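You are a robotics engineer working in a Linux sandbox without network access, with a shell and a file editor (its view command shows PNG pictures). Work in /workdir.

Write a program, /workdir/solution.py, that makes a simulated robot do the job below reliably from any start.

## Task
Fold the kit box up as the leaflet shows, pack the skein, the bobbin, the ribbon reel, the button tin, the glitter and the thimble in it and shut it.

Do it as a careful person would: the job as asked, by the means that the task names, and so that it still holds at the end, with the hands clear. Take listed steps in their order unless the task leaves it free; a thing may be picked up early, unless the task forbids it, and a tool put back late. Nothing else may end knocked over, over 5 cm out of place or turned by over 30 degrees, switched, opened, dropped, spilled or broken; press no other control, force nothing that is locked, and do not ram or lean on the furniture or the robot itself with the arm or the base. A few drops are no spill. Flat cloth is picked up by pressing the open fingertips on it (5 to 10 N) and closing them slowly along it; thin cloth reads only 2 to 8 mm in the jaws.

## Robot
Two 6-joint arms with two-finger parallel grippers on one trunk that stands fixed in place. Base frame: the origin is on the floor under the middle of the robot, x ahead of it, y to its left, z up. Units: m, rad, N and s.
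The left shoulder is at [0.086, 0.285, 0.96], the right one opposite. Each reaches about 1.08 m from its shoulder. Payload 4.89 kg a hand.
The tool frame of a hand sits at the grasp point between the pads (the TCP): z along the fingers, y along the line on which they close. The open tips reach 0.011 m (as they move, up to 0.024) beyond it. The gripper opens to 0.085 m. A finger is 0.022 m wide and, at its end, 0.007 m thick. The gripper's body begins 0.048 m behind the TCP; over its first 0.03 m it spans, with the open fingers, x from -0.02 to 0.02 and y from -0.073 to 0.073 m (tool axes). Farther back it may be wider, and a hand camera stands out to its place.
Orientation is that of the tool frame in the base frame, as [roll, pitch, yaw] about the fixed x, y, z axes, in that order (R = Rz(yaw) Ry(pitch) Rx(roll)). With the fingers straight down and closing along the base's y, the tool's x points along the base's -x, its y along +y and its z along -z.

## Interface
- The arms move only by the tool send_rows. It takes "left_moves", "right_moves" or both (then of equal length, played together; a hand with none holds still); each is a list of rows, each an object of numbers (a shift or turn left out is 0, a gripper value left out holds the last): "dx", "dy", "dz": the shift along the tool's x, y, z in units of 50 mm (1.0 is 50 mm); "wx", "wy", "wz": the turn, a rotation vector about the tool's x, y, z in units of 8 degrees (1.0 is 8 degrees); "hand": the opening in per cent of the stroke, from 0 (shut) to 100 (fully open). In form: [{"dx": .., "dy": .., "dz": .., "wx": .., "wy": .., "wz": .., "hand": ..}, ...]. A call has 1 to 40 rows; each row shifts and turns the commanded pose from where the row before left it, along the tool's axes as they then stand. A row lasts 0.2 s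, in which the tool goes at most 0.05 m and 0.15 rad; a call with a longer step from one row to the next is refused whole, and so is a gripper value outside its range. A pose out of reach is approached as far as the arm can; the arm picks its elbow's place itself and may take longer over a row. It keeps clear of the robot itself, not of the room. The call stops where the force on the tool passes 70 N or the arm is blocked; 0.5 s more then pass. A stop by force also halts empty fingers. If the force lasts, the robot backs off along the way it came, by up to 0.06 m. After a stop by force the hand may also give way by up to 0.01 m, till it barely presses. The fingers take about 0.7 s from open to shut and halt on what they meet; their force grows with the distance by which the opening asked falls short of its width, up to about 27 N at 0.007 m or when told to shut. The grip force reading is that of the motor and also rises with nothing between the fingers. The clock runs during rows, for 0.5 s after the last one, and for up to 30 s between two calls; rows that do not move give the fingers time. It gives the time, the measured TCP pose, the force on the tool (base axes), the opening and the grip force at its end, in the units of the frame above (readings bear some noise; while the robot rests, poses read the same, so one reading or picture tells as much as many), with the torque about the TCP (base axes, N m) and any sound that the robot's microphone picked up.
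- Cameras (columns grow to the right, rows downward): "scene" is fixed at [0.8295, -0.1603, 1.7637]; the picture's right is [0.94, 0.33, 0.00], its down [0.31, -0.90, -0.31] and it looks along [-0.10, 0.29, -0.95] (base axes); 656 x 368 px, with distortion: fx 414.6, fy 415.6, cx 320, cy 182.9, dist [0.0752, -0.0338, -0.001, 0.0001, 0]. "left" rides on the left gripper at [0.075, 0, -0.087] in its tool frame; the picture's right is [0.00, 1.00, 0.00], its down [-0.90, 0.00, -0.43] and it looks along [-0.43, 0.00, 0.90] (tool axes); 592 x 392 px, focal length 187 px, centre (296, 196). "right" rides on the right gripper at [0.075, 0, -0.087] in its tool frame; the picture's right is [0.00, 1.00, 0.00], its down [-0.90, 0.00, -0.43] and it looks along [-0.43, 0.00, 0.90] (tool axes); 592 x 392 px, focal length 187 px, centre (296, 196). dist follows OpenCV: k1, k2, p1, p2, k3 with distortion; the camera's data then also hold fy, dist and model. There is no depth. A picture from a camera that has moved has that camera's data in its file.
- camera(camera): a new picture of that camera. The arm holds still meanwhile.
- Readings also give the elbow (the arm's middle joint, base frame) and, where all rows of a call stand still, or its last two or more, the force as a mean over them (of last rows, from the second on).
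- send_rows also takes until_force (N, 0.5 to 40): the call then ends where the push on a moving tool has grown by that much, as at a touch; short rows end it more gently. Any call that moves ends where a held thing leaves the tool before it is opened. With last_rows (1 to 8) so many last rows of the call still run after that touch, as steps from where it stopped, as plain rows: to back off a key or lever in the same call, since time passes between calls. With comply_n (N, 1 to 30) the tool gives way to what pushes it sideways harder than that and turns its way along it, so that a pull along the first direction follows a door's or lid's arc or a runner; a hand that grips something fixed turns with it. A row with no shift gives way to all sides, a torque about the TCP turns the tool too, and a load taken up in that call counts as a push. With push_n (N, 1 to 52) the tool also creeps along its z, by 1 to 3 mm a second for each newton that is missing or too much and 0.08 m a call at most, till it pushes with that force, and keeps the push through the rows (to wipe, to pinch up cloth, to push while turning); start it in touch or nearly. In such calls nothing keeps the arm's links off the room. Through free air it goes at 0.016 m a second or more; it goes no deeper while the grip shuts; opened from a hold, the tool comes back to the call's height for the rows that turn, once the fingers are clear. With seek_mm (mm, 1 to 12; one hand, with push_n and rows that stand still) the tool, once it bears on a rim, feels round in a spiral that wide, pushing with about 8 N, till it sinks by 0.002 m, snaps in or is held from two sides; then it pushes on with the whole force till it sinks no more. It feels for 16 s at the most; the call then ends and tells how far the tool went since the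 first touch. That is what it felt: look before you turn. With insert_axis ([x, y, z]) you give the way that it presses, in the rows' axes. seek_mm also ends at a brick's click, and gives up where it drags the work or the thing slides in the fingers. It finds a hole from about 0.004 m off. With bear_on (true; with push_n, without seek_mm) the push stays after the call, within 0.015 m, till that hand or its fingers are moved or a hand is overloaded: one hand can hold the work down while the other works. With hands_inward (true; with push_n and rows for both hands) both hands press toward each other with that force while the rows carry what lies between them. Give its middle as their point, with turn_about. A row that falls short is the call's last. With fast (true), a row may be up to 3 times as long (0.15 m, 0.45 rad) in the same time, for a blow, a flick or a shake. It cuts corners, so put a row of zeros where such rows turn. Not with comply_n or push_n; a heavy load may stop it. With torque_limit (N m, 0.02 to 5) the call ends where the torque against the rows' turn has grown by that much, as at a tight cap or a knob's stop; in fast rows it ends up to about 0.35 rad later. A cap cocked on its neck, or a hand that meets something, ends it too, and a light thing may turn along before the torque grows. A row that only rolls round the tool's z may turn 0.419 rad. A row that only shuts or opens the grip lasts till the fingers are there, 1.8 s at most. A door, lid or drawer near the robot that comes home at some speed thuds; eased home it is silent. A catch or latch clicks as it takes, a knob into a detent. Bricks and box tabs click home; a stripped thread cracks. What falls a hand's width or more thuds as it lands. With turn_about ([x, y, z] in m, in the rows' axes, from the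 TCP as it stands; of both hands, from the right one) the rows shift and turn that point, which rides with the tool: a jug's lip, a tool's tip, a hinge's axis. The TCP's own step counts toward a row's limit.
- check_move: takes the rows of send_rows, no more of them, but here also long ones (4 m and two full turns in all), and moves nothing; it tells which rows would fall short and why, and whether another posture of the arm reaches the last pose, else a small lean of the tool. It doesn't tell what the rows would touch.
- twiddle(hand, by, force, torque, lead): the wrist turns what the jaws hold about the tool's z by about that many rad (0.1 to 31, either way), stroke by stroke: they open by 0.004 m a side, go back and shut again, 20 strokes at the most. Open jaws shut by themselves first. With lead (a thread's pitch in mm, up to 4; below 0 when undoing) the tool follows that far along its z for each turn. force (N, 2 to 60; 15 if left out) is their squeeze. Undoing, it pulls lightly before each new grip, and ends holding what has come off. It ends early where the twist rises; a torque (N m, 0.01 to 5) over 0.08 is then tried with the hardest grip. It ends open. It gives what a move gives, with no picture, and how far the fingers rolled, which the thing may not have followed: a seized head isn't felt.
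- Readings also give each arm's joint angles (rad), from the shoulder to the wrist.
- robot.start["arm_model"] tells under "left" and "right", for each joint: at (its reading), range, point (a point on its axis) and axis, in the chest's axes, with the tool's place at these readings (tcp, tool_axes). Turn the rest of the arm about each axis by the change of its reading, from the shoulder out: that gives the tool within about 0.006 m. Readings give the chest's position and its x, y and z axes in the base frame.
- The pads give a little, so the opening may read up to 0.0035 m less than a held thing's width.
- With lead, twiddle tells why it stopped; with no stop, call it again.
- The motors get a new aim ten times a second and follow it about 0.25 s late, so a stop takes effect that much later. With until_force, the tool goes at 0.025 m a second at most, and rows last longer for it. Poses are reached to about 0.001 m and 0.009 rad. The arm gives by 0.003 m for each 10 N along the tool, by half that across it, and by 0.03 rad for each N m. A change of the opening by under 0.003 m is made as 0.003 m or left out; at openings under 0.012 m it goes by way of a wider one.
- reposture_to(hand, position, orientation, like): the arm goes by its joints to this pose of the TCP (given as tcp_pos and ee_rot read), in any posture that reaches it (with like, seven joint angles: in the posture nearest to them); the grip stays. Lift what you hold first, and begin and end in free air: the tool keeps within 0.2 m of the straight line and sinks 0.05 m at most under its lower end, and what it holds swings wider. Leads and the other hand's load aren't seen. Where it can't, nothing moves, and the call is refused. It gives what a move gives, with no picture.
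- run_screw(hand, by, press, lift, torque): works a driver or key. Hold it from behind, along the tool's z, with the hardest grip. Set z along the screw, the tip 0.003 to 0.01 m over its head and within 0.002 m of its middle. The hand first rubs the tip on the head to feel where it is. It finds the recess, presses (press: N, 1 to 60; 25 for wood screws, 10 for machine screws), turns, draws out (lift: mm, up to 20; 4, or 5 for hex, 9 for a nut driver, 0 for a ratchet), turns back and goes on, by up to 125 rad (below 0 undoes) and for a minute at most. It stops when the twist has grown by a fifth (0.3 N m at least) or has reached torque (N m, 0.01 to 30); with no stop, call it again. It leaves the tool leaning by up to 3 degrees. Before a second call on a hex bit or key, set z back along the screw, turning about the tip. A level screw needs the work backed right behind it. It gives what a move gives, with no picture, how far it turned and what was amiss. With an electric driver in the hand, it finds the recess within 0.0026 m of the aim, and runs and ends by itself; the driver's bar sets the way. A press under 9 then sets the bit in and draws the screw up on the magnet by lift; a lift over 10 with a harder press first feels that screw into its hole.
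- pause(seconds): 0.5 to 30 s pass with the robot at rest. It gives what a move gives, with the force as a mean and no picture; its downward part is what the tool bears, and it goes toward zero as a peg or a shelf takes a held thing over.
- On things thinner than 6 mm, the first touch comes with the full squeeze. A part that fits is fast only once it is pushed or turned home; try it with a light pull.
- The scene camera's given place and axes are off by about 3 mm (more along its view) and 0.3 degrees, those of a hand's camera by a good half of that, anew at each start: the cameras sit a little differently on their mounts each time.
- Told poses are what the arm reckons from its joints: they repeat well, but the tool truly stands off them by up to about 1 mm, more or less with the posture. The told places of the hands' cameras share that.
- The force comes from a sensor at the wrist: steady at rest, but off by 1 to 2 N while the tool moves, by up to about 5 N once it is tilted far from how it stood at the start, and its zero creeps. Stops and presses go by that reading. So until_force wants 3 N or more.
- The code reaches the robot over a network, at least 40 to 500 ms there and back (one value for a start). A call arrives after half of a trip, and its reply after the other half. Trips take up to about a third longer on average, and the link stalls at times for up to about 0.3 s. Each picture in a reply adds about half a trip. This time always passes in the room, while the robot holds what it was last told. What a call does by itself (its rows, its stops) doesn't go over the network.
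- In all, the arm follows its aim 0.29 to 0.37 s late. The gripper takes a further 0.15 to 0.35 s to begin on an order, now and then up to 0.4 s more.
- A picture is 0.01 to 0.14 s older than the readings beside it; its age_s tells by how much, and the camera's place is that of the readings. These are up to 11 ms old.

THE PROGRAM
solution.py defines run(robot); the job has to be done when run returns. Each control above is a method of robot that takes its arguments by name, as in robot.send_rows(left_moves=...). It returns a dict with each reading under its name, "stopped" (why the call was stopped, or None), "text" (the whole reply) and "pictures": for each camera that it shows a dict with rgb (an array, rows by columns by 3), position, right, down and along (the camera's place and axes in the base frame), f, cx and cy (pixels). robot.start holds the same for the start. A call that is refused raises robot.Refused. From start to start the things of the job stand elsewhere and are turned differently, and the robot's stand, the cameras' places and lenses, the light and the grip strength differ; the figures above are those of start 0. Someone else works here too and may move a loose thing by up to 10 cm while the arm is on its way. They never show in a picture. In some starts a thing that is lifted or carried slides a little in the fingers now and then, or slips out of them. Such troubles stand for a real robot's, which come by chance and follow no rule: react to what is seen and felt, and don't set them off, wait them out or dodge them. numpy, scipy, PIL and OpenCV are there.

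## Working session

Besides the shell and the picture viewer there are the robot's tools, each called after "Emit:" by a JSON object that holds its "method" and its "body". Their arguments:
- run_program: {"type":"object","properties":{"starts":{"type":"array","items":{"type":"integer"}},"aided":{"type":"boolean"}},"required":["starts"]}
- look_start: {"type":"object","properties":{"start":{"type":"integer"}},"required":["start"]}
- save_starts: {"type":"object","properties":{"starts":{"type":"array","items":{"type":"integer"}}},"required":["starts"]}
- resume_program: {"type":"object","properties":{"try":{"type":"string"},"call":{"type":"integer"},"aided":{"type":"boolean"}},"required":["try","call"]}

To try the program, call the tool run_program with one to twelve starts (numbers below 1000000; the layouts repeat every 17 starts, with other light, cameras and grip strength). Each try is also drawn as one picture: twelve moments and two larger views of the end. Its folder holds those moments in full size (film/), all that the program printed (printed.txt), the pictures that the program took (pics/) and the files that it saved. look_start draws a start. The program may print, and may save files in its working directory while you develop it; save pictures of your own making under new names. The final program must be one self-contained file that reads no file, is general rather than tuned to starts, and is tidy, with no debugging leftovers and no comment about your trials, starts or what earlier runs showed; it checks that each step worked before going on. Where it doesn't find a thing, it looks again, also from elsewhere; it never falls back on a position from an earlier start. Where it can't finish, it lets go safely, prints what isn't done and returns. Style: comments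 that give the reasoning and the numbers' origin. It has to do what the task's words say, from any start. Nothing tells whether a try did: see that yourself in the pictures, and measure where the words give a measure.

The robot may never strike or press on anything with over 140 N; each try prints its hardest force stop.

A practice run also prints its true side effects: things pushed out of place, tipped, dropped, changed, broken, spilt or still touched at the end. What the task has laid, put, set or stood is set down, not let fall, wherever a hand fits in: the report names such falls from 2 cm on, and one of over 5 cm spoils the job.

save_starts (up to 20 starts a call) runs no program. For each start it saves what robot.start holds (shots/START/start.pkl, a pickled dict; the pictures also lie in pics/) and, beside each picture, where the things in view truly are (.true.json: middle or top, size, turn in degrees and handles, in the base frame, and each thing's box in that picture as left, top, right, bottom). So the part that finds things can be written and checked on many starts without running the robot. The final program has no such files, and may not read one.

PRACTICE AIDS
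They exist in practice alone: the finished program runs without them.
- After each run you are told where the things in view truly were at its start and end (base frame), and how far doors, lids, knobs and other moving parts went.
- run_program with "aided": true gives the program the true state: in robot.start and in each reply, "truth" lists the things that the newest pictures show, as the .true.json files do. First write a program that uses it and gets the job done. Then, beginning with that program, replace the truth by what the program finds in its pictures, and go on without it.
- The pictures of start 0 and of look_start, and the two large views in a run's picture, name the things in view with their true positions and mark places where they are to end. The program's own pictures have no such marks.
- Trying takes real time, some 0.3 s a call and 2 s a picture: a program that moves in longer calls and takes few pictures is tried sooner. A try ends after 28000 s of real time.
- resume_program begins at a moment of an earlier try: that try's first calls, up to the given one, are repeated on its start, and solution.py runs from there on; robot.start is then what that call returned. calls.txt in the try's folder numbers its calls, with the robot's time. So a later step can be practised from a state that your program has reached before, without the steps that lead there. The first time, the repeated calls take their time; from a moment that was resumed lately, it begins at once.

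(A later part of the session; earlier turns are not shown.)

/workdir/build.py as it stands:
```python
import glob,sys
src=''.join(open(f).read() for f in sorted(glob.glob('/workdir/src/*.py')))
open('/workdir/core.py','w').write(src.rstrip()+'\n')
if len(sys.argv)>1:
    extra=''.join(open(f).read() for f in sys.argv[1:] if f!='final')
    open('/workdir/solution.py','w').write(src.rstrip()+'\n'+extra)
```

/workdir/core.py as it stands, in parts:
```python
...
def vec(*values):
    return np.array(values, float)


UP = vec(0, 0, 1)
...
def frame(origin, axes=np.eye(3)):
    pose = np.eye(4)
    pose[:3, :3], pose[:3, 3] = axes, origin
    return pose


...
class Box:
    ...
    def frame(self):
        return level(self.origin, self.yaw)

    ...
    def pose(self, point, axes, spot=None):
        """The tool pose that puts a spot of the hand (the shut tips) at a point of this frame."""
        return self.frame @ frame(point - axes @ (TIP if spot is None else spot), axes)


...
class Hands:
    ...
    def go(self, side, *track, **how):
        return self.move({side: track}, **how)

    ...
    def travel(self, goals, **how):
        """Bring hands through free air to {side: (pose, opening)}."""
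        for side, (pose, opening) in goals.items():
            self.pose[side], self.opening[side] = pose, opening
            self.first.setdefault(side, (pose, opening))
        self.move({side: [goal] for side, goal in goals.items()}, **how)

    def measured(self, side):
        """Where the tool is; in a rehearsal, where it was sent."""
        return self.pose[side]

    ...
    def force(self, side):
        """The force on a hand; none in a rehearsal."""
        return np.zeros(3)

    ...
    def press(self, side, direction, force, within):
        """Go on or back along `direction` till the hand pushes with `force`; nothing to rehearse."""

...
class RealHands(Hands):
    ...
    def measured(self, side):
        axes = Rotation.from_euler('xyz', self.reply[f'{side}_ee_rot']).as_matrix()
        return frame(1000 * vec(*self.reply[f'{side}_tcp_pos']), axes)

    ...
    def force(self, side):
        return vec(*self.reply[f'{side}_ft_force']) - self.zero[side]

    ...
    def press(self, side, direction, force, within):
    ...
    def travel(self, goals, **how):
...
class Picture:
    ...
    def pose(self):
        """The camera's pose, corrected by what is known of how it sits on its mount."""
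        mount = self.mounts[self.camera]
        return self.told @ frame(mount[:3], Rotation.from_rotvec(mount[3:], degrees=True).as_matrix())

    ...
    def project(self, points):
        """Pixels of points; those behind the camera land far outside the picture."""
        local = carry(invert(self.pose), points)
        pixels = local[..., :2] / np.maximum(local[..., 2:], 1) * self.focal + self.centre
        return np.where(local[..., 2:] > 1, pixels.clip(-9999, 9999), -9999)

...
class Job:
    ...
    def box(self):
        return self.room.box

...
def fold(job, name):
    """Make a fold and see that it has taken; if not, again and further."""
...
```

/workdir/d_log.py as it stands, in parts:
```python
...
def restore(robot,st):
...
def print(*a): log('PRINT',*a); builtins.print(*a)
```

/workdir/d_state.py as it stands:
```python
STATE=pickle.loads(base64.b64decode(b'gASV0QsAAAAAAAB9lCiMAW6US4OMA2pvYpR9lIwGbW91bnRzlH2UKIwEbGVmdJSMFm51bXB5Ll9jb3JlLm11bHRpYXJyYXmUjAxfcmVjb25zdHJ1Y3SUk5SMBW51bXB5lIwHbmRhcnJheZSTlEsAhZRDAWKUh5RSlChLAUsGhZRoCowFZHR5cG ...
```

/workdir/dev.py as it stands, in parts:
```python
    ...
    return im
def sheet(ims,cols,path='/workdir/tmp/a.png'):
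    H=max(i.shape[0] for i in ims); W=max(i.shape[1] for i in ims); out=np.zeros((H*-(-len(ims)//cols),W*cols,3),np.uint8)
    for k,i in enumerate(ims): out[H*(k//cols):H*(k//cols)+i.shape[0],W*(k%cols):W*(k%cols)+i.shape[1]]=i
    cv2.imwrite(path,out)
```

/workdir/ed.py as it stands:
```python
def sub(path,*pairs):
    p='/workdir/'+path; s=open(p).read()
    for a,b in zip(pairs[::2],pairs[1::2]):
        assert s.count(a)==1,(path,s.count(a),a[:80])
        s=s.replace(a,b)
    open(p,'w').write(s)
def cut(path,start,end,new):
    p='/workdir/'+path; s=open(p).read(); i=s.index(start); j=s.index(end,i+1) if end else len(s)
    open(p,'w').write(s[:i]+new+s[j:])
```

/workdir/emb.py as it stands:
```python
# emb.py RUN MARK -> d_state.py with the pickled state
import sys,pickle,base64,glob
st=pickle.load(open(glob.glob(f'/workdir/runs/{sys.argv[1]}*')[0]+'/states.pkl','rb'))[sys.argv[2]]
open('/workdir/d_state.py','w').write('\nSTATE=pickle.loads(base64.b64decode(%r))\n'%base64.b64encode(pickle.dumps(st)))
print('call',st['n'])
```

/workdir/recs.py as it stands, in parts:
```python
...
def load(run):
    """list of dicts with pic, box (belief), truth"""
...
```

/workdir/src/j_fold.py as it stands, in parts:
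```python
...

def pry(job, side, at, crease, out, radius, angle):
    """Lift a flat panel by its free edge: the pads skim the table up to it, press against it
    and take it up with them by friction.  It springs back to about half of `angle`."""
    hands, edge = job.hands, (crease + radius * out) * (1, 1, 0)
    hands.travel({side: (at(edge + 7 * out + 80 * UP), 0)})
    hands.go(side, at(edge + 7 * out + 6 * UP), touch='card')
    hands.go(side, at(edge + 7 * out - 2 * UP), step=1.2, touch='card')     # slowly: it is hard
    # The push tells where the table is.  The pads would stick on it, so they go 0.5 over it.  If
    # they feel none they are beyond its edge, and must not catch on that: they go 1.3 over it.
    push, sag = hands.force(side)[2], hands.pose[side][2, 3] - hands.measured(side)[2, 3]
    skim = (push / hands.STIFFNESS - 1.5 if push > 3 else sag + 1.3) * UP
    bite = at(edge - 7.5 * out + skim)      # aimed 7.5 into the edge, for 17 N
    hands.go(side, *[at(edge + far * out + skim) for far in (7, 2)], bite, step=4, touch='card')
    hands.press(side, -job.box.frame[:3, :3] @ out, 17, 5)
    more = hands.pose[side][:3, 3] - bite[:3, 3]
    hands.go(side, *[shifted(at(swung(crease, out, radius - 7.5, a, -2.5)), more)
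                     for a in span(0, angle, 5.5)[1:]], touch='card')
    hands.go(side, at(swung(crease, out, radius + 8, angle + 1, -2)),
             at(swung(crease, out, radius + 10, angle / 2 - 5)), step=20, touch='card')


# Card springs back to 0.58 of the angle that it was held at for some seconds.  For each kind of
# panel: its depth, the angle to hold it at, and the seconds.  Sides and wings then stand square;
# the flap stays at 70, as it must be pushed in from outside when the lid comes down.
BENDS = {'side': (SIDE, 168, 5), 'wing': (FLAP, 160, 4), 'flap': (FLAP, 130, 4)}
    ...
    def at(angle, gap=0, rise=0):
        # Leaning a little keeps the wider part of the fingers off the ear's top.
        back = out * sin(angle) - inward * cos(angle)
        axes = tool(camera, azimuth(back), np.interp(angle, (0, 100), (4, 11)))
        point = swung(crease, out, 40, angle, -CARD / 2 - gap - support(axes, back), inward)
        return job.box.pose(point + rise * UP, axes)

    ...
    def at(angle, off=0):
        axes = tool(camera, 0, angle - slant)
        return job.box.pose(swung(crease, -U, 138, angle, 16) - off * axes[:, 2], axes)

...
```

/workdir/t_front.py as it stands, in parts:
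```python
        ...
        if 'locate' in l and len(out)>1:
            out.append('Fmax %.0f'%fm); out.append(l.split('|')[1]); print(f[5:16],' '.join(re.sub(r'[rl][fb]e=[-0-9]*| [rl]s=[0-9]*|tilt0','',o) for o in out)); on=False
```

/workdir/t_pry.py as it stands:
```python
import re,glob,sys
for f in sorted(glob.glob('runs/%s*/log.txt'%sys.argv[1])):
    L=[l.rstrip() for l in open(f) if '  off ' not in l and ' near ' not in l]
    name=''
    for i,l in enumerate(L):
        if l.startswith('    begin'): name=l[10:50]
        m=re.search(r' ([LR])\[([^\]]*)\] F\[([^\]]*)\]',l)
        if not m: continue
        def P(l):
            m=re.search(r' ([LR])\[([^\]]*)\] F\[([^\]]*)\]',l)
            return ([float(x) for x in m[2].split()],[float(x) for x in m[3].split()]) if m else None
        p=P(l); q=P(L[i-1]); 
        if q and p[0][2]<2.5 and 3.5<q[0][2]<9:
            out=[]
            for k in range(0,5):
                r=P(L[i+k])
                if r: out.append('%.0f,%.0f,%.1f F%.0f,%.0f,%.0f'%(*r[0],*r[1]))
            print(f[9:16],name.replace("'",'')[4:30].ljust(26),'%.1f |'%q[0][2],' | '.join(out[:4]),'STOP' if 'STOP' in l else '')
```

```bash
cd /workdir; python t_pry.py 056 | grep -v touch | cut -c1-170; python t_front.py 056 | cut -c1-200
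```

```text
start0/ bend [right, right side, 0 6.7 | 1,-160,0.3 F1,1,3 | 1,-153,0.7 F0,-17,1 | 1,-134,40.2 F-2,-13,8 | 1,-158,25.6 F-1,0,1 
start0/ bend [left, left side, 0,  6.1 | 0,160,0.5 F-1,1,4 | 1,151,1.0 F-0,16,-0 | 1,133,38.9 F-1,12,6 | -0,158,25.2 F-0,0,0 
start0/ raise_front [left, -1] lea 6.5 | 210,8,0.5 F1,0,4 | 203,10,2.7 F19,2,0 | 177,8,41.6 F6,0,3 | 207,8,29.0 F0,-0,0 
start0/ bend [right, right wing, 0 5.0 | -236,-147,-2.5 F0,0,0 | -235,-139,1.4 F0,-19,4 | -236,-126,31.3 F-2,-20,12 | -235,-147,20.9 F-0,0,0 
start0/ bend [left, left wing, -20 6.1 | -215,148,0.5 F-2,-0,6 | -214,139,1.2 F1,19,1 | -214,125,32.7 F-1,17,12 | -215,147,22.1 F1,0,1 
start0/ bend [right, flap, 0, 0, 0 4.5 | -361,0,0.5 F-3,-3,8 | -351,-0,0.8 F-13,0,2 | -351,-0,0.8 F-15,0,2 | -338,-1,30.3 F-16,-3,9 
start1/ bend [right, right side, 0 5.5 | 1,-160,0.9 F-1,-1,7 | 1,-150,0.9 F-1,-15,5 | 1,-134,37.8 F-0,-15,8 | 0,-158,24.0 F-0,0,0 
start1/ bend [left, left side, 0,  5.9 | 1,161,0.0 F0,1,3 | 1,152,0.3 F1,18,-0 | 1,134,39.6 F0,12,7 | 0,159,25.2 F1,0,-0 
start1/ raise_front [left, -1] lea 7.0 | 210,9,-0.2 F0,1,1 | 202,10,2.8 F17,3,0 | 178,10,45.1 F8,3,6 | 206,9,30.1 F0,-0,0 
start1/ bend [right, right wing, 0 4.6 | -235,-148,-3.5 F1,-0,0 | -235,-139,1.0 F-0,-16,2 | -236,-126,30.6 F-2,-21,12 | -235,-147,20.1 F0,0,1 
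start1/ bend [left, left wing, -20 5.6 | -215,149,0.3 F0,0,5 | -214,140,1.6 F0,18,1 | -214,125,31.9 F0,14,8 | -214,147,21.8 F0,-0,0 
start1/ bend [right, flap, 20, 0,  4.4 | -362,-20,0.7 F-2,-0,9 | -352,-20,0.9 F-14,-1,5 | -352,-20,1.0 F-16,-1,4 | -336,-20,29.7 F-9,-0,6 
start4/ bend [right, right side, - 5.9 | -19,-161,1.1 F-2,-2,5 | -19,-150,1.3 F-1,-14,4 | -18,-150,1.4 F-1,-16,4 | -19,-133,39.0 F-3,-16,9 
start4/ bend [left, left side, 0,  6.0 | -1,161,0.3 F-2,-1,5 | 0,152,0.6 F2,16,1 | -0,135,39.1 F-2,14,9 | -1,159,25.1 F1,-0,0 
start4/ raise_front [left, -1] lea 5.3 | 210,9,0.1 F-3,-0,5 | 202,10,2.0 F19,4,0 | 176,9,40.5 F5,0,2 | 206,9,28.4 F0,0,-0 
start4/ bend [right, right wing, 0 6.7 | -235,-148,-1.5 F0,-0,1 | -235,-139,0.0 F0,-16,1 | -234,-125,32.2 F-2,-17,10 | -235,-146,22.4 F-0,0,-0 
start4/ bend [left, left wing, -20 5.0 | -216,149,0.4 F-2,-1,8 | -214,140,1.9 F1,19,0 | -214,127,32.0 F-1,18,10 | -215,148,21.1 F0,0,0 
start4/ bend [right, flap, 0, 0, 0 5.7 | -361,-0,0.9 F1,-1,7 | -351,-0,1.1 F-12,0,2 | -351,0,1.1 F-13,-1,2 | -350,0,1.1 F-15,1,2 
start6/ bend [right, right side, 0 6.3 | -0,-160,-0.1 F-2,-2,5 | 1,-151,1.0 F0,-15,3 | 1,-134,38.9 F-2,-14,9 | 0,-158,24.9 F0,1,-0 
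start6/ bend [left, left side, 0,  5.8 | -1,161,0.1 F-0,0,4 | -1,151,0.4 F-1,16,3 | -1,134,38.8 F-3,13,8 | -1,158,24.7 F-0,-0,0 
start6/ raise_front [left, -1] lea 6.1 | 210,8,0.2 F0,0,3 | 202,11,1.4 F20,4,0 | 202,11,1.5 F19,3,0 | 176,9,40.8 F5,1,2 
start6/ bend [right, right wing, 0 5.9 | -235,-148,-1.8 F0,-0,0 | -236,-140,0.3 F-0,-19,0 | -235,-121,29.5 F-0,-0,-0 | -235,-147,22.2 F0,-0,0 
start6/ bend [right, right wing, 0 6.1 | -235,-148,-1.3 F-0,0,-0 | -236,-140,0.0 F-0,-18,1 | -235,-121,29.1 F-1,-0,-1 | -235,-147,22.2 F-1,0,-1 
start6/ bend [right, right wing, 0 6.9 | -235,-148,-0.9 F0,0,-0 | -235,-140,-0.2 F1,-19,0 | -236,-120,29.3 F0,-0,-0 | -235,-147,22.6 F1,0,-0 
start6/ bend [right, right wing, 0 7.0 | -236,-148,-0.9 F0,-1,0 | -236,-141,-0.4 F0,-21,0 | -236,-141,-0.3 F1,-19,1 | -236,-122,29.7 F0,-1,-0 
start7/ bend [right, right side, 0 7.3 | 0,-160,-0.1 F-1,-2,5 | 1,-151,0.9 F-1,-16,3 | 1,-133,39.2 F-0,-15,10 | 0,-158,24.8 F0,-0,1 
start7/ bend [left, left side, 0,  6.7 | -1,160,-0.5 F-1,1,3 | 0,152,0.8 F1,16,1 | -0,134,38.8 F-3,13,7 | -1,158,25.4 F0,0,0 
start7/ raise_front [right, 1] lea 7.4 | 211,-8,0.3 F1,0,0 | 203,-9,2.3 F17,-1,-1 | 178,-9,45.9 F9,-2,6 | 207,-7,31.0 F1,-0,-0 
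start7/ bend [right, right wing, 0 6.8 | -235,-146,-1.3 F-0,0,1 | -235,-139,1.5 F2,-25,3 | -235,-139,1.4 F1,-17,2 | -234,-122,29.5 F0,0,0 
start7/ bend [right, right wing, 0 6.5 | -235,-146,-1.5 F1,-0,0 | -235,-139,1.9 F2,-24,5 | -235,-139,1.9 F1,-17,2 | -234,-122,29.5 F-0,-0,0 
start7/ bend [right, right wing, 0 6.6 | -234,-146,-1.1 F0,0,-0 | -235,-139,1.6 F2,-25,3 | -235,-139,1.5 F1,-14,1 | -235,-139,1.5 F0,-16,2 
start7/ bend [right, right wing, 0 6.6 | -235,-146,-0.6 F-0,-1,1 | -235,-138,1.0 F1,-24,3 | -234,-138,1.0 F-0,-18,2 | -234,-121,29.7 F-1,-1,-0 
start8/ bend [right, right side, 0 6.3 | 0,-161,0.3 F-3,-1,6 | 1,-151,0.9 F-0,-14,1 | 1,-151,0.9 F1,-16,3 | 1,-133,38.9 F-1,-14,8 
start8/ bend [left, left side, 0,  6.1 | -1,160,-0.1 F0,-0,3 | -0,152,0.7 F-1,18,1 | -1,134,39.7 F-3,14,9 | -1,158,25.4 F-1,0,1 
start8/ raise_front [left, -1] lea 5.9 | 210,7,0.0 F-1,0,4 | 202,9,2.8 F18,3,0 | 177,9,43.7 F7,3,7 | 206,7,28.4 F0,-0,0 
start8/ bend [right, right wing, 0 5.1 | -235,-148,0.5 F0,-3,6 | -235,-137,0.3 F0,-15,5 | -235,-125,30.0 F1,-16,7 | -235,-146,21.7 F1,-0,0 
start8/ bend [left, left wing, -20 5.5 | -215,147,-0.0 F-0,-1,6 | -215,140,2.5 F1,19,-1 | -215,126,33.5 F1,14,8 | -215,146,20.9 F1,-0,-0 
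start8/ bend [left, flap, -20, 0,  5.8 | -362,20,0.2 F-1,0,8 | -352,21,1.0 F-15,2,1 | -338,21,31.8 F-15,1,11 | -361,20,21.3 F0,0,0 
056_start0/ raise_front ['left', -1] l iron 83,58.3 F12 click*2 Fmax 37  true@[-0.8 -2.6] 0.2     fw=90 wt=92 iw=87
056_start1/ raise_front ['left', -1] l iron 82,58.0 F10 hold 98,52.4 F23,25 click*2 Fmax 24  true@[-0.1 -1.1] 0.2      fw=90 wt=94 iw=86
056_start4/ raise_front ['left', -1] l iron 83,57.6 F12 hold 98,52.8 F24,24 click*2 Fmax 24  true@[-1.2 -1.6] 0.2     fw=89 wt=92 iw=88
056_start6/ raise_front ['left', -1] l iron 83,57.8 F10 hold 96,52.5 F21,26 click*2 Fmax 20  true@[ 0.1 -1.9] -0.3     fw=89 wt=92 iw=88
056_start7/ raise_front ['right', 1] l iron 83,58.4 F8 hold 97,52.5 F4,29 click*2 Fmax 24  true@[-1.3 -0.7] -0.1     fw=90 wt=93 iw=86
056_start8/ raise_front ['left', -1] l iron 82,57.0 F12 hold 97,52.5 F21,22 click*2 Fmax 20  true@[ 1.  -1.8] 0.2     fw=89 wt=91 iw=88
```

```bash
cd /workdir && cat > e.py <<'E'
from ed import *
cut('src/j_fold.py','def pry(','    more = hands.pose',
'''def pry(job, side, at, crease, out, radius, angle):
    """Lift a flat panel by its free edge: the pads skim the table up to it, press against it
    and take it up with them by friction.  It springs back to about half of `angle`."""
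    hands, outward = job.hands, job.box.frame[:3, :3] @ out

    def beside(far, z):
        return at((crease + (radius + far) * out) * (1, 1, 0) + z * UP)

    hands.travel({side: (beside(7, 80), 0)})
    hands.go(side, beside(7, 6), touch='card')
    hands.go(side, beside(7, -3.5), step=1.2, touch='card')     # slowly, as the table is hard
    # The push tells where the table is.  The pads would stick on it, so they go 0.4 over it.
    # Beyond its edge they feel none; there they go lower, or the card slips out under them.
    push, sag = hands.force(side)[2], hands.pose[side][2, 3] - hands.measured(side)[2, 3]
    skim = push / hands.STIFFNESS - 3.1 if push > 2.5 else sag - 2
    hands.go(side, beside(7, skim), beside(0.5, skim), step=3, touch='card')
    if push <= 2.5 and hands.force(side) @ outward > 7:
        # The table's edge lies just outside the card's, and they have to get over that.
        hands.go(side, beside(7, skim), beside(7, sag + 1), step=3, touch='card')
        skim = sag + 1
    bite = beside(-7.5, skim)       # aimed 7.5 into the edge, for 17 N
    hands.go(side, bite, step=4, touch='card')
    hands.press(side, -outward, 17, 5)
''')
E
python e.py; python emb.py 056_start7 "fold the front wall"; cat > d_x.py <<'E'

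@guarded
def run(robot):
    job=restore(robot,STATE)
    fold(job,'right wing')
    fold(job,'left wing')
    fold(job,'flap')
E
python build.py d_log.py d_state.py d_x.py; grep "=====" runs/056_start[67]/log.txt | grep "front wall\|wing"; grep "=====" runs/054_start3/log.txt | grep "wing"; grep -n "PRINT" runs/056_start4/log.txt
```

```text
call 162
runs/056_start6/log.txt:===== fold the front wall call 161
runs/056_start6/log.txt:===== make room for the right wing call 161
runs/056_start7/log.txt:===== fold the front wall call 162
runs/056_start7/log.txt:===== make room for the right wing call 162
===== make room for the right wing call 177
===== fold the right wing call 196
===== fold the left wing call 217
663:PRINT The thimble gave trouble: things do not stay put
867:PRINT The box is folded, packed and shut.
```

Emit:
{"method": "resume_program", "body": {"try": "056_start7", "call": 162, "aided": true}}

```text
start 7: the program ran to its end; ended at 518 s after 62 calls; force stops 0; side effects: none; picture: runs/057_start7/film.png
truly, at the start (base frame, m): kit box middle [0.685, -0.117, 0.741], turned 59.0 degrees; skein middle [0.975, -0.299, 0.756], turned -117.0 degrees; kit box inside top [0.683, -0.116, 0.743], turned 59.0 degrees; bobbin middle [0.86, -0.395, 0.753], turned 58.0 degrees; ribbon reel middle [0.866, -0.483, 0.749], turned -41.0 degrees; button tin middle [0.908, -0.24, 0.75], turned 10.0 degrees; glitter middle [0.737, -0.417, 0.752], turned -128.0 degrees; thimble middle [0.852, -0.547, 0.751], turned 102.0 degrees; kit box right back ear middle [0.648, 0.041, 0.741], turned to 0.0 degrees (shut 90.0, open 0.0); kit box back wall middle [0.588, -0.06, 0.741], turned to -0.0 degrees (shut 90.0, open 0.0); kit box right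 side middle [0.744, -0.016, 0.741], turned to 0.0 degrees (shut 90.0, open 0.0); kit box right lid wing middle [0.547, 0.088, 0.741], turned to 0.0 degrees (shut 90.0, open 0.0); kit box lid middle [0.496, -0.005, 0.741], turned to 0.0 degrees (shut 90.0, open 0.0); leaflet middle [0.92, 0.065, 0.873], turned -43.0 degrees; kit box left back ear middle [0.529, -0.161, 0.741], turned to 0.0 degrees (shut 90.0, open 0.0); kit box right front ear middle [0.841, -0.073, 0.741], turned to -0.0 degrees (shut 90.0, open 0.0)
truly, at the end (base frame, m): kit box middle [0.619, -0.077, 0.742], turned 81.0 degrees; glitter middle [0.737, -0.417, 0.752], turned -128.0 degrees; kit box lid flap middle [0.314, -0.029, 0.761], turned to 69.2 degrees (shut 90.0, open 0.0); kit box lid middle [0.402, -0.043, 0.741], turned to 0.0 degrees (shut 90.0, open 0.0); kit box left lid wing middle [0.386, -0.128, 0.761], turned to 92.1 degrees (shut 90.0, open 0.0); kit box right lid wing middle [0.412, 0.043, 0.761], turned to 90.5 degrees (shut 90.0, open 0.0); kit box back wall middle [0.508, -0.06, 0.742], turned to -0.0 degrees (shut 90.0, open 0.0); kit box left back ear middle [0.528, -0.127, 0.767], turned to 91.6 degrees (shut 90.0, open 0.0); kit box right back ear middle [0.548, -0.002, 0.767], turned to 92.6 degrees (shut 90.0, open 0.0); kit box left side middle [0.605, -0.168, 0.767], turned to 90.0 degrees (shut 90.0, open 0.0); kit box right side middle [0.633, 0.013, 0.767], turned to 90.0 degrees (shut 90.0, open 0.0)
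truly, parts that move: kit box right back ear turns from 90 (shut) to 0 (open) degrees: 0 at the start, -72 to 161.3 on the way, 92.6 at the end; kit box back wall turns from 90 (shut) to 0 (open) degrees: -0 at the start, -0.1 to 0.2 on the way, -0 at the end; kit box right side turns from 90 (shut) to 0 (open) degrees: 0 at the start, 0 to 158.9 on the way, 90 at the end; kit box right lid wing turns from 90 (shut) to 0 (open) degrees: 0 at the start, 0 to 155.3 on the way, 90.5 at the end; kit box lid turns from 90 (shut) to 0 (open) degrees: 0 at the start, 0 to 0.6 on the way, 0 at the end; kit box left back ear turns from 90 (shut) to 0 (open) degrees: 0 at the start, -73.9 to 159.5 on the way, 91.6 at the end; kit box right front ear turns from 90 (shut) to 0 (open) degrees: -0 at the start, -72.1 to 162.2 on the way, 89.6 at the end; kit box lid flap turns from 90 (shut) to 0 (open) degrees: 0 at the start, 0 to 120.4 on the way, 69.2 at the end
```

```bash
cd /workdir && sed -n 575,690p runs/056_start4/log.txt | grep -v "  off " | sed 's/[rl][fb]e=[-0-9]*//g; s/ [rl]s=[0-9]*//g; s/tilt0//; s/\. / /g; s/\.\]/]/g; s/  */ /g; s/fw=.*//' | cut -c1-130 | grep -v "pic \|near [sbrg]"
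```

```text
 begin 0.5 fetch ['left', 'glitter', '', ''] least 28 
326 t668 L[300.5 98.9 80.6] F[0 0 0] w58 
 found glitter [924.4 314 ] tip 0 yaw 0 inbox [300.8 99.1] err 1
 near thimble 0 0.81/1.0 1
 begin 0.5 fetch ['left', 'glitter', '', ''] least 28 
328 t670 L[300.7 99.2 47 ] F[0 0 0] w58 
329 t672 L[300.7 99.1 4.9] F[ 1 0 -0] w58 
330 t675 L[300.7 99 4.8] F[ 0 -0 0] w32 
 locate 2 True ['261/335'] est@[621.1 226.5 739.2] -1.9 
 begin 0.4 deliver ['left', ''] least 39 
333 t681 L[-49.3 -6.6 57.1] F[ 0 -0 -0] w32 
 TRUE glitter [571 221 804] inbox [-49.9 -7.1 64.8] yaw 122.0 tilt 0
 locate 1 True ['124/142'] est@[621.4 225.2 739.2] -2.0 
335 t683 L[-48.8 -6.4 57.1] F[ 0 -0 -1] w32 
336 t686 L[-49.6 -7.2 8.1] F[ 1 -0 0] w32 STOP stopped in row 11 (left hand): the force on the tool changed by as much as 
337 t687 L[-49.6 -7.2 8.1] F[ 0 -0 -0] w41 
338 t689 L[-49.3 -6.6 93.3] F[-0 -0 -0] w41 
 begin 0.1 look_from ['left', ''] least 85 
339 t692 L[ -0.4 -5 164 ] F[-1 -0 -0] w85 
 TRUE glitter [571 219 755] inbox [-50.2 -8 15.8] yaw 122.0 tilt 0
 found glitter [572.2 218.9] tip 0 yaw -2 inbox [-49 -8] err 1
===== pack the glitter call 340
 begin 2.6 fetch ['left', 'thimble', '', ''] least 17 
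341 t702 L[349.1 -12.4 78 ] F[-0 0 -0] w46 
 near thimble 0 0.30/1.0 1
 near thimble 0 0.30/1.0 1
 near thimble 90 0.46/1.0 1
 near thimble 180 0.40/1.0 1
 found thimble [980.8 203.5] tip 90 yaw -72 inbox [359.9 -9.1] err 6
 begin 3.7 fetch ['left', 'thimble', '', ''] least 64 
343 t707 L[347.4 -14.2 81.2] F[ 0 -0 0] w42 
 near thimble 90 0.36/1.0 1
 near thimble 90 0.36/1.0 1
 near thimble 0 0.37/1.0 1
 near thimble 90 0.48/1.0 1
 near thimble 180 0.40/1.0 1
 found thimble [984 212.9] tip 90 yaw 9 inbox [362.8 0.4] err 13
 begin 3.9 fetch ['left', 'thimble', '', ''] least 63 
345 t714 L[347.7 -3.2 77.8] F[0 0 0] w46 
 near thimble 90 0.39/1.0 1
 near thimble 90 0.39/1.0 1
 near thimble 0 0.36/1.0 1
 near thimble 90 0.32/1.0 1
 near thimble 180 0.36/1.0 1
 begin 2.0 look_from ['left', ''] least 85 
347 t716 L[371.6 8.1 165.8] F[ 0 -0 -0] w85 
 near thimble 90 0.37/2.0 2
 near thimble 0 0.49/2.0 2
 near thimble 90 0.48/2.0 2
 near thimble 180 0.41/1.0 2
 found thimble [985 200.4] tip 0 yaw 0 inbox [364.2 -12 ] err 1
 begin 2.6 fetch ['left', 'thimble', '', ''] least 17 
349 t726 L[349.7 -13.6 77.9] F[-0 0 0] w46 
 near thimble 0 0.32/1.0 1
 near thimble 0 0.32/1.0 1
 near thimble 90 0.48/1.0 1
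 near thimble 180 0.38/1.0 1
 found thimble [980.9 209.7] tip 90 yaw 48 inbox [359.8 -2.8] err 11
 begin 3.6 fetch ['left', 'thimble', '', ''] least 64 
351 t732 L[348.9 3.9 80.5] F[-0 -1 0] w42 
 near thimble 90 0.30/1.0 1
 near thimble 90 0.30/1.0 1
 near thimble 0 0.63/1.0 1
 near thimble 90 0.48/1.0 1
 near thimble 180 0.22/1.0 1
 found thimble [985 201.4] tip 0 yaw 0 inbox [364.2 -11 ] err 2
PRINT The thimble gave trouble: things do not stay put
 begin 2.0 look_from ['left', ''] least 85 
353 t735 L[358.2 31.7 161.2] F[-0 0 -0] w85 
 near thimble 0 0.66/1.0 1
 found thimble [985 200.4] tip 0 yaw 0 inbox [364.2 -12 ] err 1
 begin 2.7 fetch ['left', 'thimble', '', ''] least 17 
355 t744 L[351.8 -19.8 78 ] F[0 1 0] w46 
 near thimble 0 0.34/1.0 1
 near thimble 0 0.34/1.0 1
 near thimble 0 0.54/1.0 1
 near thimble 90 0.51/1.0 1
 near thimble 180 0.58/1.0 1
 found thimble [923.5 138 ] tip 0 yaw 0 inbox [305 -76.5] err 88
 begin 1.7 fetch ['left', 'thimble', '', ''] least 22 
357 t750 L[303.1 -77.1 79.5] F[ 1 -1 0] w46 
 near thimble 0 0.22/1.0 1
 near thimble 0 0.22/1.0 1
 near thimble 0 0.73/1.0 1
 near thimble 90 0.62/1.0 1
 near thimble 180 0.56/1.0 1
 found thimble [987 201.5] tip 0 yaw 0 inbox [366.2 -10.8] err 2
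 begin 2.7 fetch ['left', 'thimble', '', ''] least 17 
```

```bash
cd /workdir && cat src/g_things.py; ls runs/056_start4/pics | sed -n '1,3p'; ls runs/056_start4/pics | wc -l; cat recs.py; cat t_m5.py
```

```text
# ---------------------------------------------------------------------------------------------
# The six things
# ---------------------------------------------------------------------------------------------

# Length, width and height of each, in the order of packing; all but the skein stand on end.
SIZES = {'skein': (81, 35, 32), 'bobbin': (28, 28, 27), 'ribbon reel': (46, 46, 19),
         'button tin': (42, 42, 21), 'glitter': (32, 32, 24), 'thimble': (20, 20, 22)}

# Paints, read off close pictures: red, green and blue in per cent of the table's brightness, and
# the share of the ground's colour that a shiny face mirrors.
GROUND, MIRROR, STEEL = (0, 0, 0, 1), (0, 0, 0, 0.75), (80, 81, 86, 0)
WHITE, WOOL, BAND = (133, 133, 137, 0), (126, 130, 140, 0), (43, 62, 53, 0)
WOOD, THREAD, HOLE = (107, 89, 67, 0), (10, 35, 15, 0), (50, 45, 40, 0)
RIBBON, PRINT, BLUE, GOLD = (50, 17, 17, 0), (125, 105, 108, 0), (45, 54, 88, 0), (93, 76, 38, 0)

# Each thing is round about one axis.  Its profile lists rims on that axis: how far along it, the
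# radius, and the paint of the band that leads there.
PROFILES = {
    'skein': [(0, 3, WOOL), (3, 8, WOOL), (11, 14, WOOL), (25, 17, WOOL), (56, 17, BAND),
              (70, 14, WOOL), (78, 8, WOOL), (81, 3, WOOL)],
    'bobbin': [(0, 3, HOLE), (0, 14, WOOD), (2.5, 14, WOOD), (2.5, 12, WOOD), (24.5, 12, THREAD),
               (24.5, 14, WOOD), (27, 14, WOOD), (27, 2.5, WOOD), (27, 0, HOLE)],
    'ribbon reel': [(0, 23, WHITE), (1, 21, WHITE), (18, 21, RIBBON), (19, 23, WHITE),
                    (19, 21.5, WHITE), (19, 19.5, PRINT), (19, 5, WHITE), (19, 0, HOLE)],
    'button tin': [(0, 20, STEEL), (19, 21, MIRROR), (21, 20, STEEL), (21, 18, WHITE), (21, 0, BLUE)],
    'glitter': [(0, 15.5, GOLD), (24, 16, GOLD), (24, 13.5, GOLD), (24, 0, WHITE)],
    'thimble': [(0, 9.5, MIRROR), (17, 7, MIRROR), (21, 5, STEEL), (22, 0, STEEL), (15, 3.5, WHITE)]}
RING = np.array([heading(angle) for angle in range(0, 360, 15)])


class Thing:
    """One of the six things.  Its frame is level, under its middle, with x along its length.
    `tip` is the angle of its axis from upright: 90 if it lies along x, 180 if upside down."""

    def __init__(self, name, pose, tip=0):
        self.name, self.frame, self.tip = name, pose, 90 if name == 'skein' else tip
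        self.length, self.width, self.height = SIZES[name]
        if name != 'skein' and tip == 90:
            self.length, self.height = max(self.height, self.width), self.width

    def middle(self):
        return self.frame[:3, 3] + UP * self.height / 2

    def solid(self):
        return Solid(shifted(self.frame, UP * self.height / 2),
                     ((self.length - self.width) / 2, 0, self.height / 2), self.width / 2)

    def moved(self, pose):
        thing = copy.copy(self)
        thing.frame = pose
        return thing

    def outline(self, poses):
        """Points round its foot, for each of these poses."""
        along = span(-1, 1, 0.5)[:, None, None] * vec((self.length - self.width) / 2, 0, 0)
        points = np.unique((along + RING[1::2] * self.width / 2).reshape(-1, 3), axis=0)
        return points @ poses[:, :3, :3].transpose(0, 2, 1) + poses[:, None, :3, 3]

    def drawn(self, eye, cell):
        """Its paints as seen from `eye` on the level through its middle, at `cell` a pixel.  Its
        middle is the picture's."""
        heights, radii, paints = zip(*PROFILES[self.name])
        heights = vec(*heights) - max(heights) / 2
        axes = self.frame[:3, :3] @ turn((0, 1, 0), self.tip)
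        rims = (vec(*radii)[:, None, None] * RING + heights[:, None, None] * UP) @ axes.T
        eye = eye - self.middle()
        flat = (eye + (rims - eye) * eye[2] / (eye[2] - rims[..., 2:]))[..., :2] / cell
        size = 2 * math.ceil(np.abs(flat).max() + 7 / cell) + 1
        # Painted three times too large, for smooth edges.  Bands far from the eye come first, and
        # of those on one face the outer ones.
        image = np.full((3 * size, 3 * size, 4), GROUND, np.float32)
        corners = np.round(16 * (3 * flat + 1.5 * size - 0.5)).astype(np.int32)
        bands = [[max(i - 1, 0), i] for i in range(len(paints))]
        bands.sort(key=lambda band: (-abs(heights[band] - eye @ axes[:, 2]).min(), -max(radii[i] for i in band)))
        for band in bands:
            cv2.fillConvexPoly(image, cv2.convexHull(corners[band].reshape(-1, 2)), paints[band[1]], shift=4)
        return cv2.resize(image, (size, size), interpolation=cv2.INTER_AREA)


# Brightness counts for 0.3 only against colour, as the arms' shadows change it.
TONE = np.float32(np.eye(3) - 0.7 / 3)


def likeness(thing, picture, box, shifts):
    """How well a picture shows a thing if it is shifted along x (columns) and y (rows), and how
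    much that counts.

    The thing's drawing, in any light and on a ground of any colour, is fitted to the picture.  The
    likeness is the share that this explains of what bare ground would leave unexplained.
    """
    eye, middle, cell = picture.pose[:3, 3], thing.middle(), shifts[1] - shifts[0]
    pixel = norm(eye - middle) / picture.focal[0]
    # Views that are coarser than 3.5 a pixel or flatter than 30 degrees tell too little.
    if pixel > 3.5 or eye[2] - middle[2] < max(0.5 * norm(eye - middle), 60):
        return 0, 0
    paints = thing.drawn(eye, cell)
    half = len(paints) // 2
    offsets = shifts[0] + cell * np.arange(-half, len(shifts) + half)
    points = grid(frame(middle), offsets, offsets)
    pixels = picture.project(points)
    clear = sample(picture.clear, pixels) > 0.9
    if clear.any() and norm(middle - box.origin) < 450:
        rays = points[1::3, 1::3] - eye
        depths = cast(box.panel_frames(), eye, rays.reshape(-1, 3))[1].reshape(rays.shape[:2])
        clear &= cv2.resize(np.float32(depths > 1), clear.shape) > 0.9
    if not clear.any():
        return 0, 0
    view = sample(picture.rgb, pixels)
    view[~clear] = np.median(view[clear], axis=0)
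    view = cv2.GaussianBlur(view @ TONE, (0, 0), 1 / cell)
    # The thing and 5 of ground round it are compared.
    window = cell * cv2.distanceTransform(np.uint8(paints[..., 3] > 0.9), cv2.DIST_L2, 3) <= 5
    paints = cv2.GaussianBlur(paints, (0, 0), math.hypot(1, 0.8 * pixel) / cell)[window].T
    patches, seen = (np.lib.stride_tricks.sliding_window_view(image, window.shape, (0, 1))[..., window]
                     for image in (view, clear))
    patches = patches.reshape(len(shifts) ** 2, -1)
    energy = dot(patches, patches)

    def unexplained(ground, *own):
        parts = [*np.eye(3)[..., None] * ground, *np.argwhere(window).T - half, *own]
        basis, scales = np.linalg.qr(np.reshape(np.broadcast_arrays(*parts), (len(parts), -1)).T)
        fit = patches @ np.float32(basis * np.sign(scales.diagonal()))
        fit[:, 5:] = fit[:, 5:].clip(0)     # light is never negative
        return energy - dot(fit, fit)

    bare = unexplained(1)
    # Glare and overexposure make the paints paler.
    left = np.minimum(*(unexplained(paints[3], TONE @ (paints[:3] + glare * (1 - paints[3])))
                        for glare in (0, 100)))
    share = (bare - left) / (bare + 1.5 * patches.shape[1])     # 1.5 is the square of the grain
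    return (share.clip(0).reshape(len(shifts), -1),
            np.interp(seen.mean(-1), (0.65, 0.9), (0, 1)) * min(1, (1.7 / pixel) ** 2))


# A thing, its mean likeness there, and how many good views of that place the mean is worth.
Match = collections.namedtuple('Match', 'thing likeness views')


def best_match(room, guesses, pictures, shifts):
    """The best Match among guesses at one thing, each shifted over a grid."""
    solids = room.fixed_solids() + [thing.solid() for name, thing in room.things.items()
                                    if name != guesses[0].name]
    best = Match(guesses[0], -1, 0)
    for guess in guesses:
        points = grid(frame(guess.middle()), shifts, shifts)
        on_table = carry(invert(room.table), points)[..., :2]
        free = ((np.abs(on_table - TABLE_SIZE / 2) < TABLE_SIZE / 2 + 15).all(-1)
                & np.all([solid.distance(points) > guess.width / 2 - 6 for solid in solids], axis=0))
        pairs = [likeness(guess, picture, room.box, shifts) for picture in pictures if free.any()]
        views = free * sum(weight for _, weight in pairs)
        means = free * sum(share * weight for share, weight in pairs) / np.maximum(views, 1)
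        if means.max() > best.likeness:
            at = np.unravel_index(means.argmax(), means.shape)
            best = Match(guess.moved(shifted(guess.frame, points[at] - guess.middle())), means[at], views[at])
    return best


def match_near(room, thing, pictures):
    """The best Match within 8 of where a thing is taken to be."""
    turns = span(-15, 15, 3) if thing.tip == 90 else [0]
    return best_match(room, [thing.moved(thing.frame @ level(0 * UP, angle)) for angle in turns],
                      pictures, span(-8, 8, 1))


def match_far(room, name, pictures, middle, far, tips):
    """The best Match within `far` of `middle`.  A thing is drawn anew for each square of 100, as it
    is seen from another angle there."""
    offsets = np.arange(50 - far, far, 100)
    spots, matches = grid(frame(vec(*middle[:2], room.top)), offsets, offsets).reshape(-1, 3), []
    for tip in [90] if name == 'skein' else tips:
        turns = [0] if tip != 90 else range(0, 180, 20) if name == 'skein' else range(0, 360, 30)
        guesses = [Thing(name, level(spot, angle), tip) for spot in spots for angle in turns]
        rough = best_match(room, guesses, pictures, span(-50, 50, 3.2))
        matches.append(match_near(room, rough.thing, pictures))
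    # A thing is taken to be tipped only if that fits clearly better.
    return max(matches, key=lambda match: match.likeness + 0.1 * (match.thing.tip == 0))


000_left.json
000_left.png
000_right.json
246
from dev import *
import re
def load(run):
    """list of dicts with pic, box (belief), truth"""
    run=glob.glob(f'/workdir/runs/{run}*')[0]; rec=pickle.load(open(run+'/rec.pkl','rb'))
    files=sorted(f[:-4] for f in glob.glob(run+'/pics/*.png') if '/000_' not in f)
    js=[json.load(open(f+'.json')) if __import__('os').path.exists(f+'.json') else None for f in files]
    out=[]; k=0
    for r in rec:
        cam,s=list(r['pictures'].items())[0]
        while k<len(files) and not (files[k].endswith(cam) and (cam=='scene' or np.allclose(js[k]['position'],s['position'],atol=2e-4))): k+=1
        if k>=len(files): break
        s=dict(s,rgb=cv2.imread(files[k]+'.png')[:,:,::-1].copy()); k+=1
        b=None
        if r['box']: b=Box(*r['box'][:2]); b.angle=dict(r['box'][2])
        tt=r.get('truth') or []; tt=tt.get('things',tt) if isinstance(tt,dict) else tt
        out.append(dict(n=r['n'],pic=Picture(s,cam,arms_of(r),copy.deepcopy(r['mounts'])),box=b,truth={t['name']:t for t in tt},file=files[k-1],r=r))
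    return out
TNAME={'right side':'left side','left side':'right side','right front ear':'left front ear','left front ear':'right front ear','right back ear':'left back ear','left back ear':'right back ear','right wing':'left lid wing','left wing':'right lid wing','flap':'lid flap'}
def true_box(e):
    b=e['box'].bent({}); t=e['truth']['kit box']; b.origin[:2]=1000*vec(*t['centre'][:2]); b.yaw=t['yaw']-90
    for n in PANELS:
        t=e['truth'].get('kit box '+TNAME.get(n,n))
        if t and 'now' in t: b.angle[n]=t['now']
    return b
from t_data import *
import sys
rooms={}
for run in sys.argv[1:]:
    R=load(run)[:10]; room=Room(); e=R[-1]; 
    st=pickle.load(open(glob.glob(f'runs/{run}*')[0]+'/states.pkl','rb')); st=st.get('items') or st['survey']
    room.__dict__.update(st['room']); o,y,a=st['room']['box']; room.box=Box(o,y); room.things={}
    R=[e for e in R if e['n']<=st['n']]; pics=[e['pic'] for e in R]; T={}
    for p in pics: p.mounts=st['job']['mounts']
    for e in R: T.update(e['truth'])
    out=[]; t0=time.time()
    for n in SIZES:
        m=match_far(room,n,pics,carry(room.table,(450,350,0)),550,[0]); t=true_thing(T[n])
        sec=None
        room.things['x']=t
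        sec=match_far(room,n,pics,t.middle(),150,[0]); del room.things['x']
        room.things[n]=m.thing
        out.append(f"{n[:4]} {m.likeness:.2f}/{m.views:.1f} e{norm(m.thing.frame[:2,3]-t.frame[:2,3]):.0f}"+(f" {(azimuth(m.thing.frame[:3,0])-T[n]['yaw']+90)%180-90:.0f}d" if n=='skein' else '')+f" 2nd {sec.likeness:.2f}")
    print(run,len(pics),f'{time.time()-t0:.0f}s',' | '.join(out),flush=True)
```

```bash
cd /workdir && export OMP_NUM_THREADS=1 OPENBLAS_NUM_THREADS=1 && python build.py && cat > t_th.py <<'E'
from recs import *
R=load('056_start4'); ims=[]
for e in R:
    if e['n'] in (327,340,342,344,346,348,354,356,358,360):
        p=e['pic']; c=vec(986,200,751); px=p.project(c[None])[0]
        im=cv2.imread(e['file']+'.png'); x,y=map(int,px); im=cv2.copyMakeBorder(im,40,40,40,40,0)
        ims.append(cv2.resize(im[y+10:y+70,x+10:x+70],(240,240),interpolation=cv2.INTER_CUBIC)); cv2.putText(ims[-1],str(e['n']),(4,16),0,0.5,(0,0,255))
        print(e['n'],e['file'][-16:],(p.pose[:3,3]-c).round())
        if e['n']==356: big=cv2.imread(e['file']+'.png')
s=np.vstack([np.hstack(ims[:5]),np.hstack(ims[5:10])])
s=np.vstack([s,cv2.copyMakeBorder(big,0,0,0,1200-big.shape[1],0)])
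cv2.imwrite('tmp/a.png',s)
E
python t_th.py
```

```text
327 t4/pics/369_left [-136.   95.  182.]
340 t4/pics/383_left [-443.   22.  266.]
342 t4/pics/385_left [-115.    2.  161.]
344 t4/pics/387_left [-59.  66. 181.]
346 t4/pics/389_left [-116.   -4.  161.]
348 t4/pics/391_left [-97.  27. 244.]
354 t4/pics/398_left [-88.  -4. 248.]
356 t4/pics/400_left [-100.  -56.  161.]
358 t4/pics/402_left [-131. -100.  181.]
360 t4/pics/404_left [-109.  -27.  161.]
```

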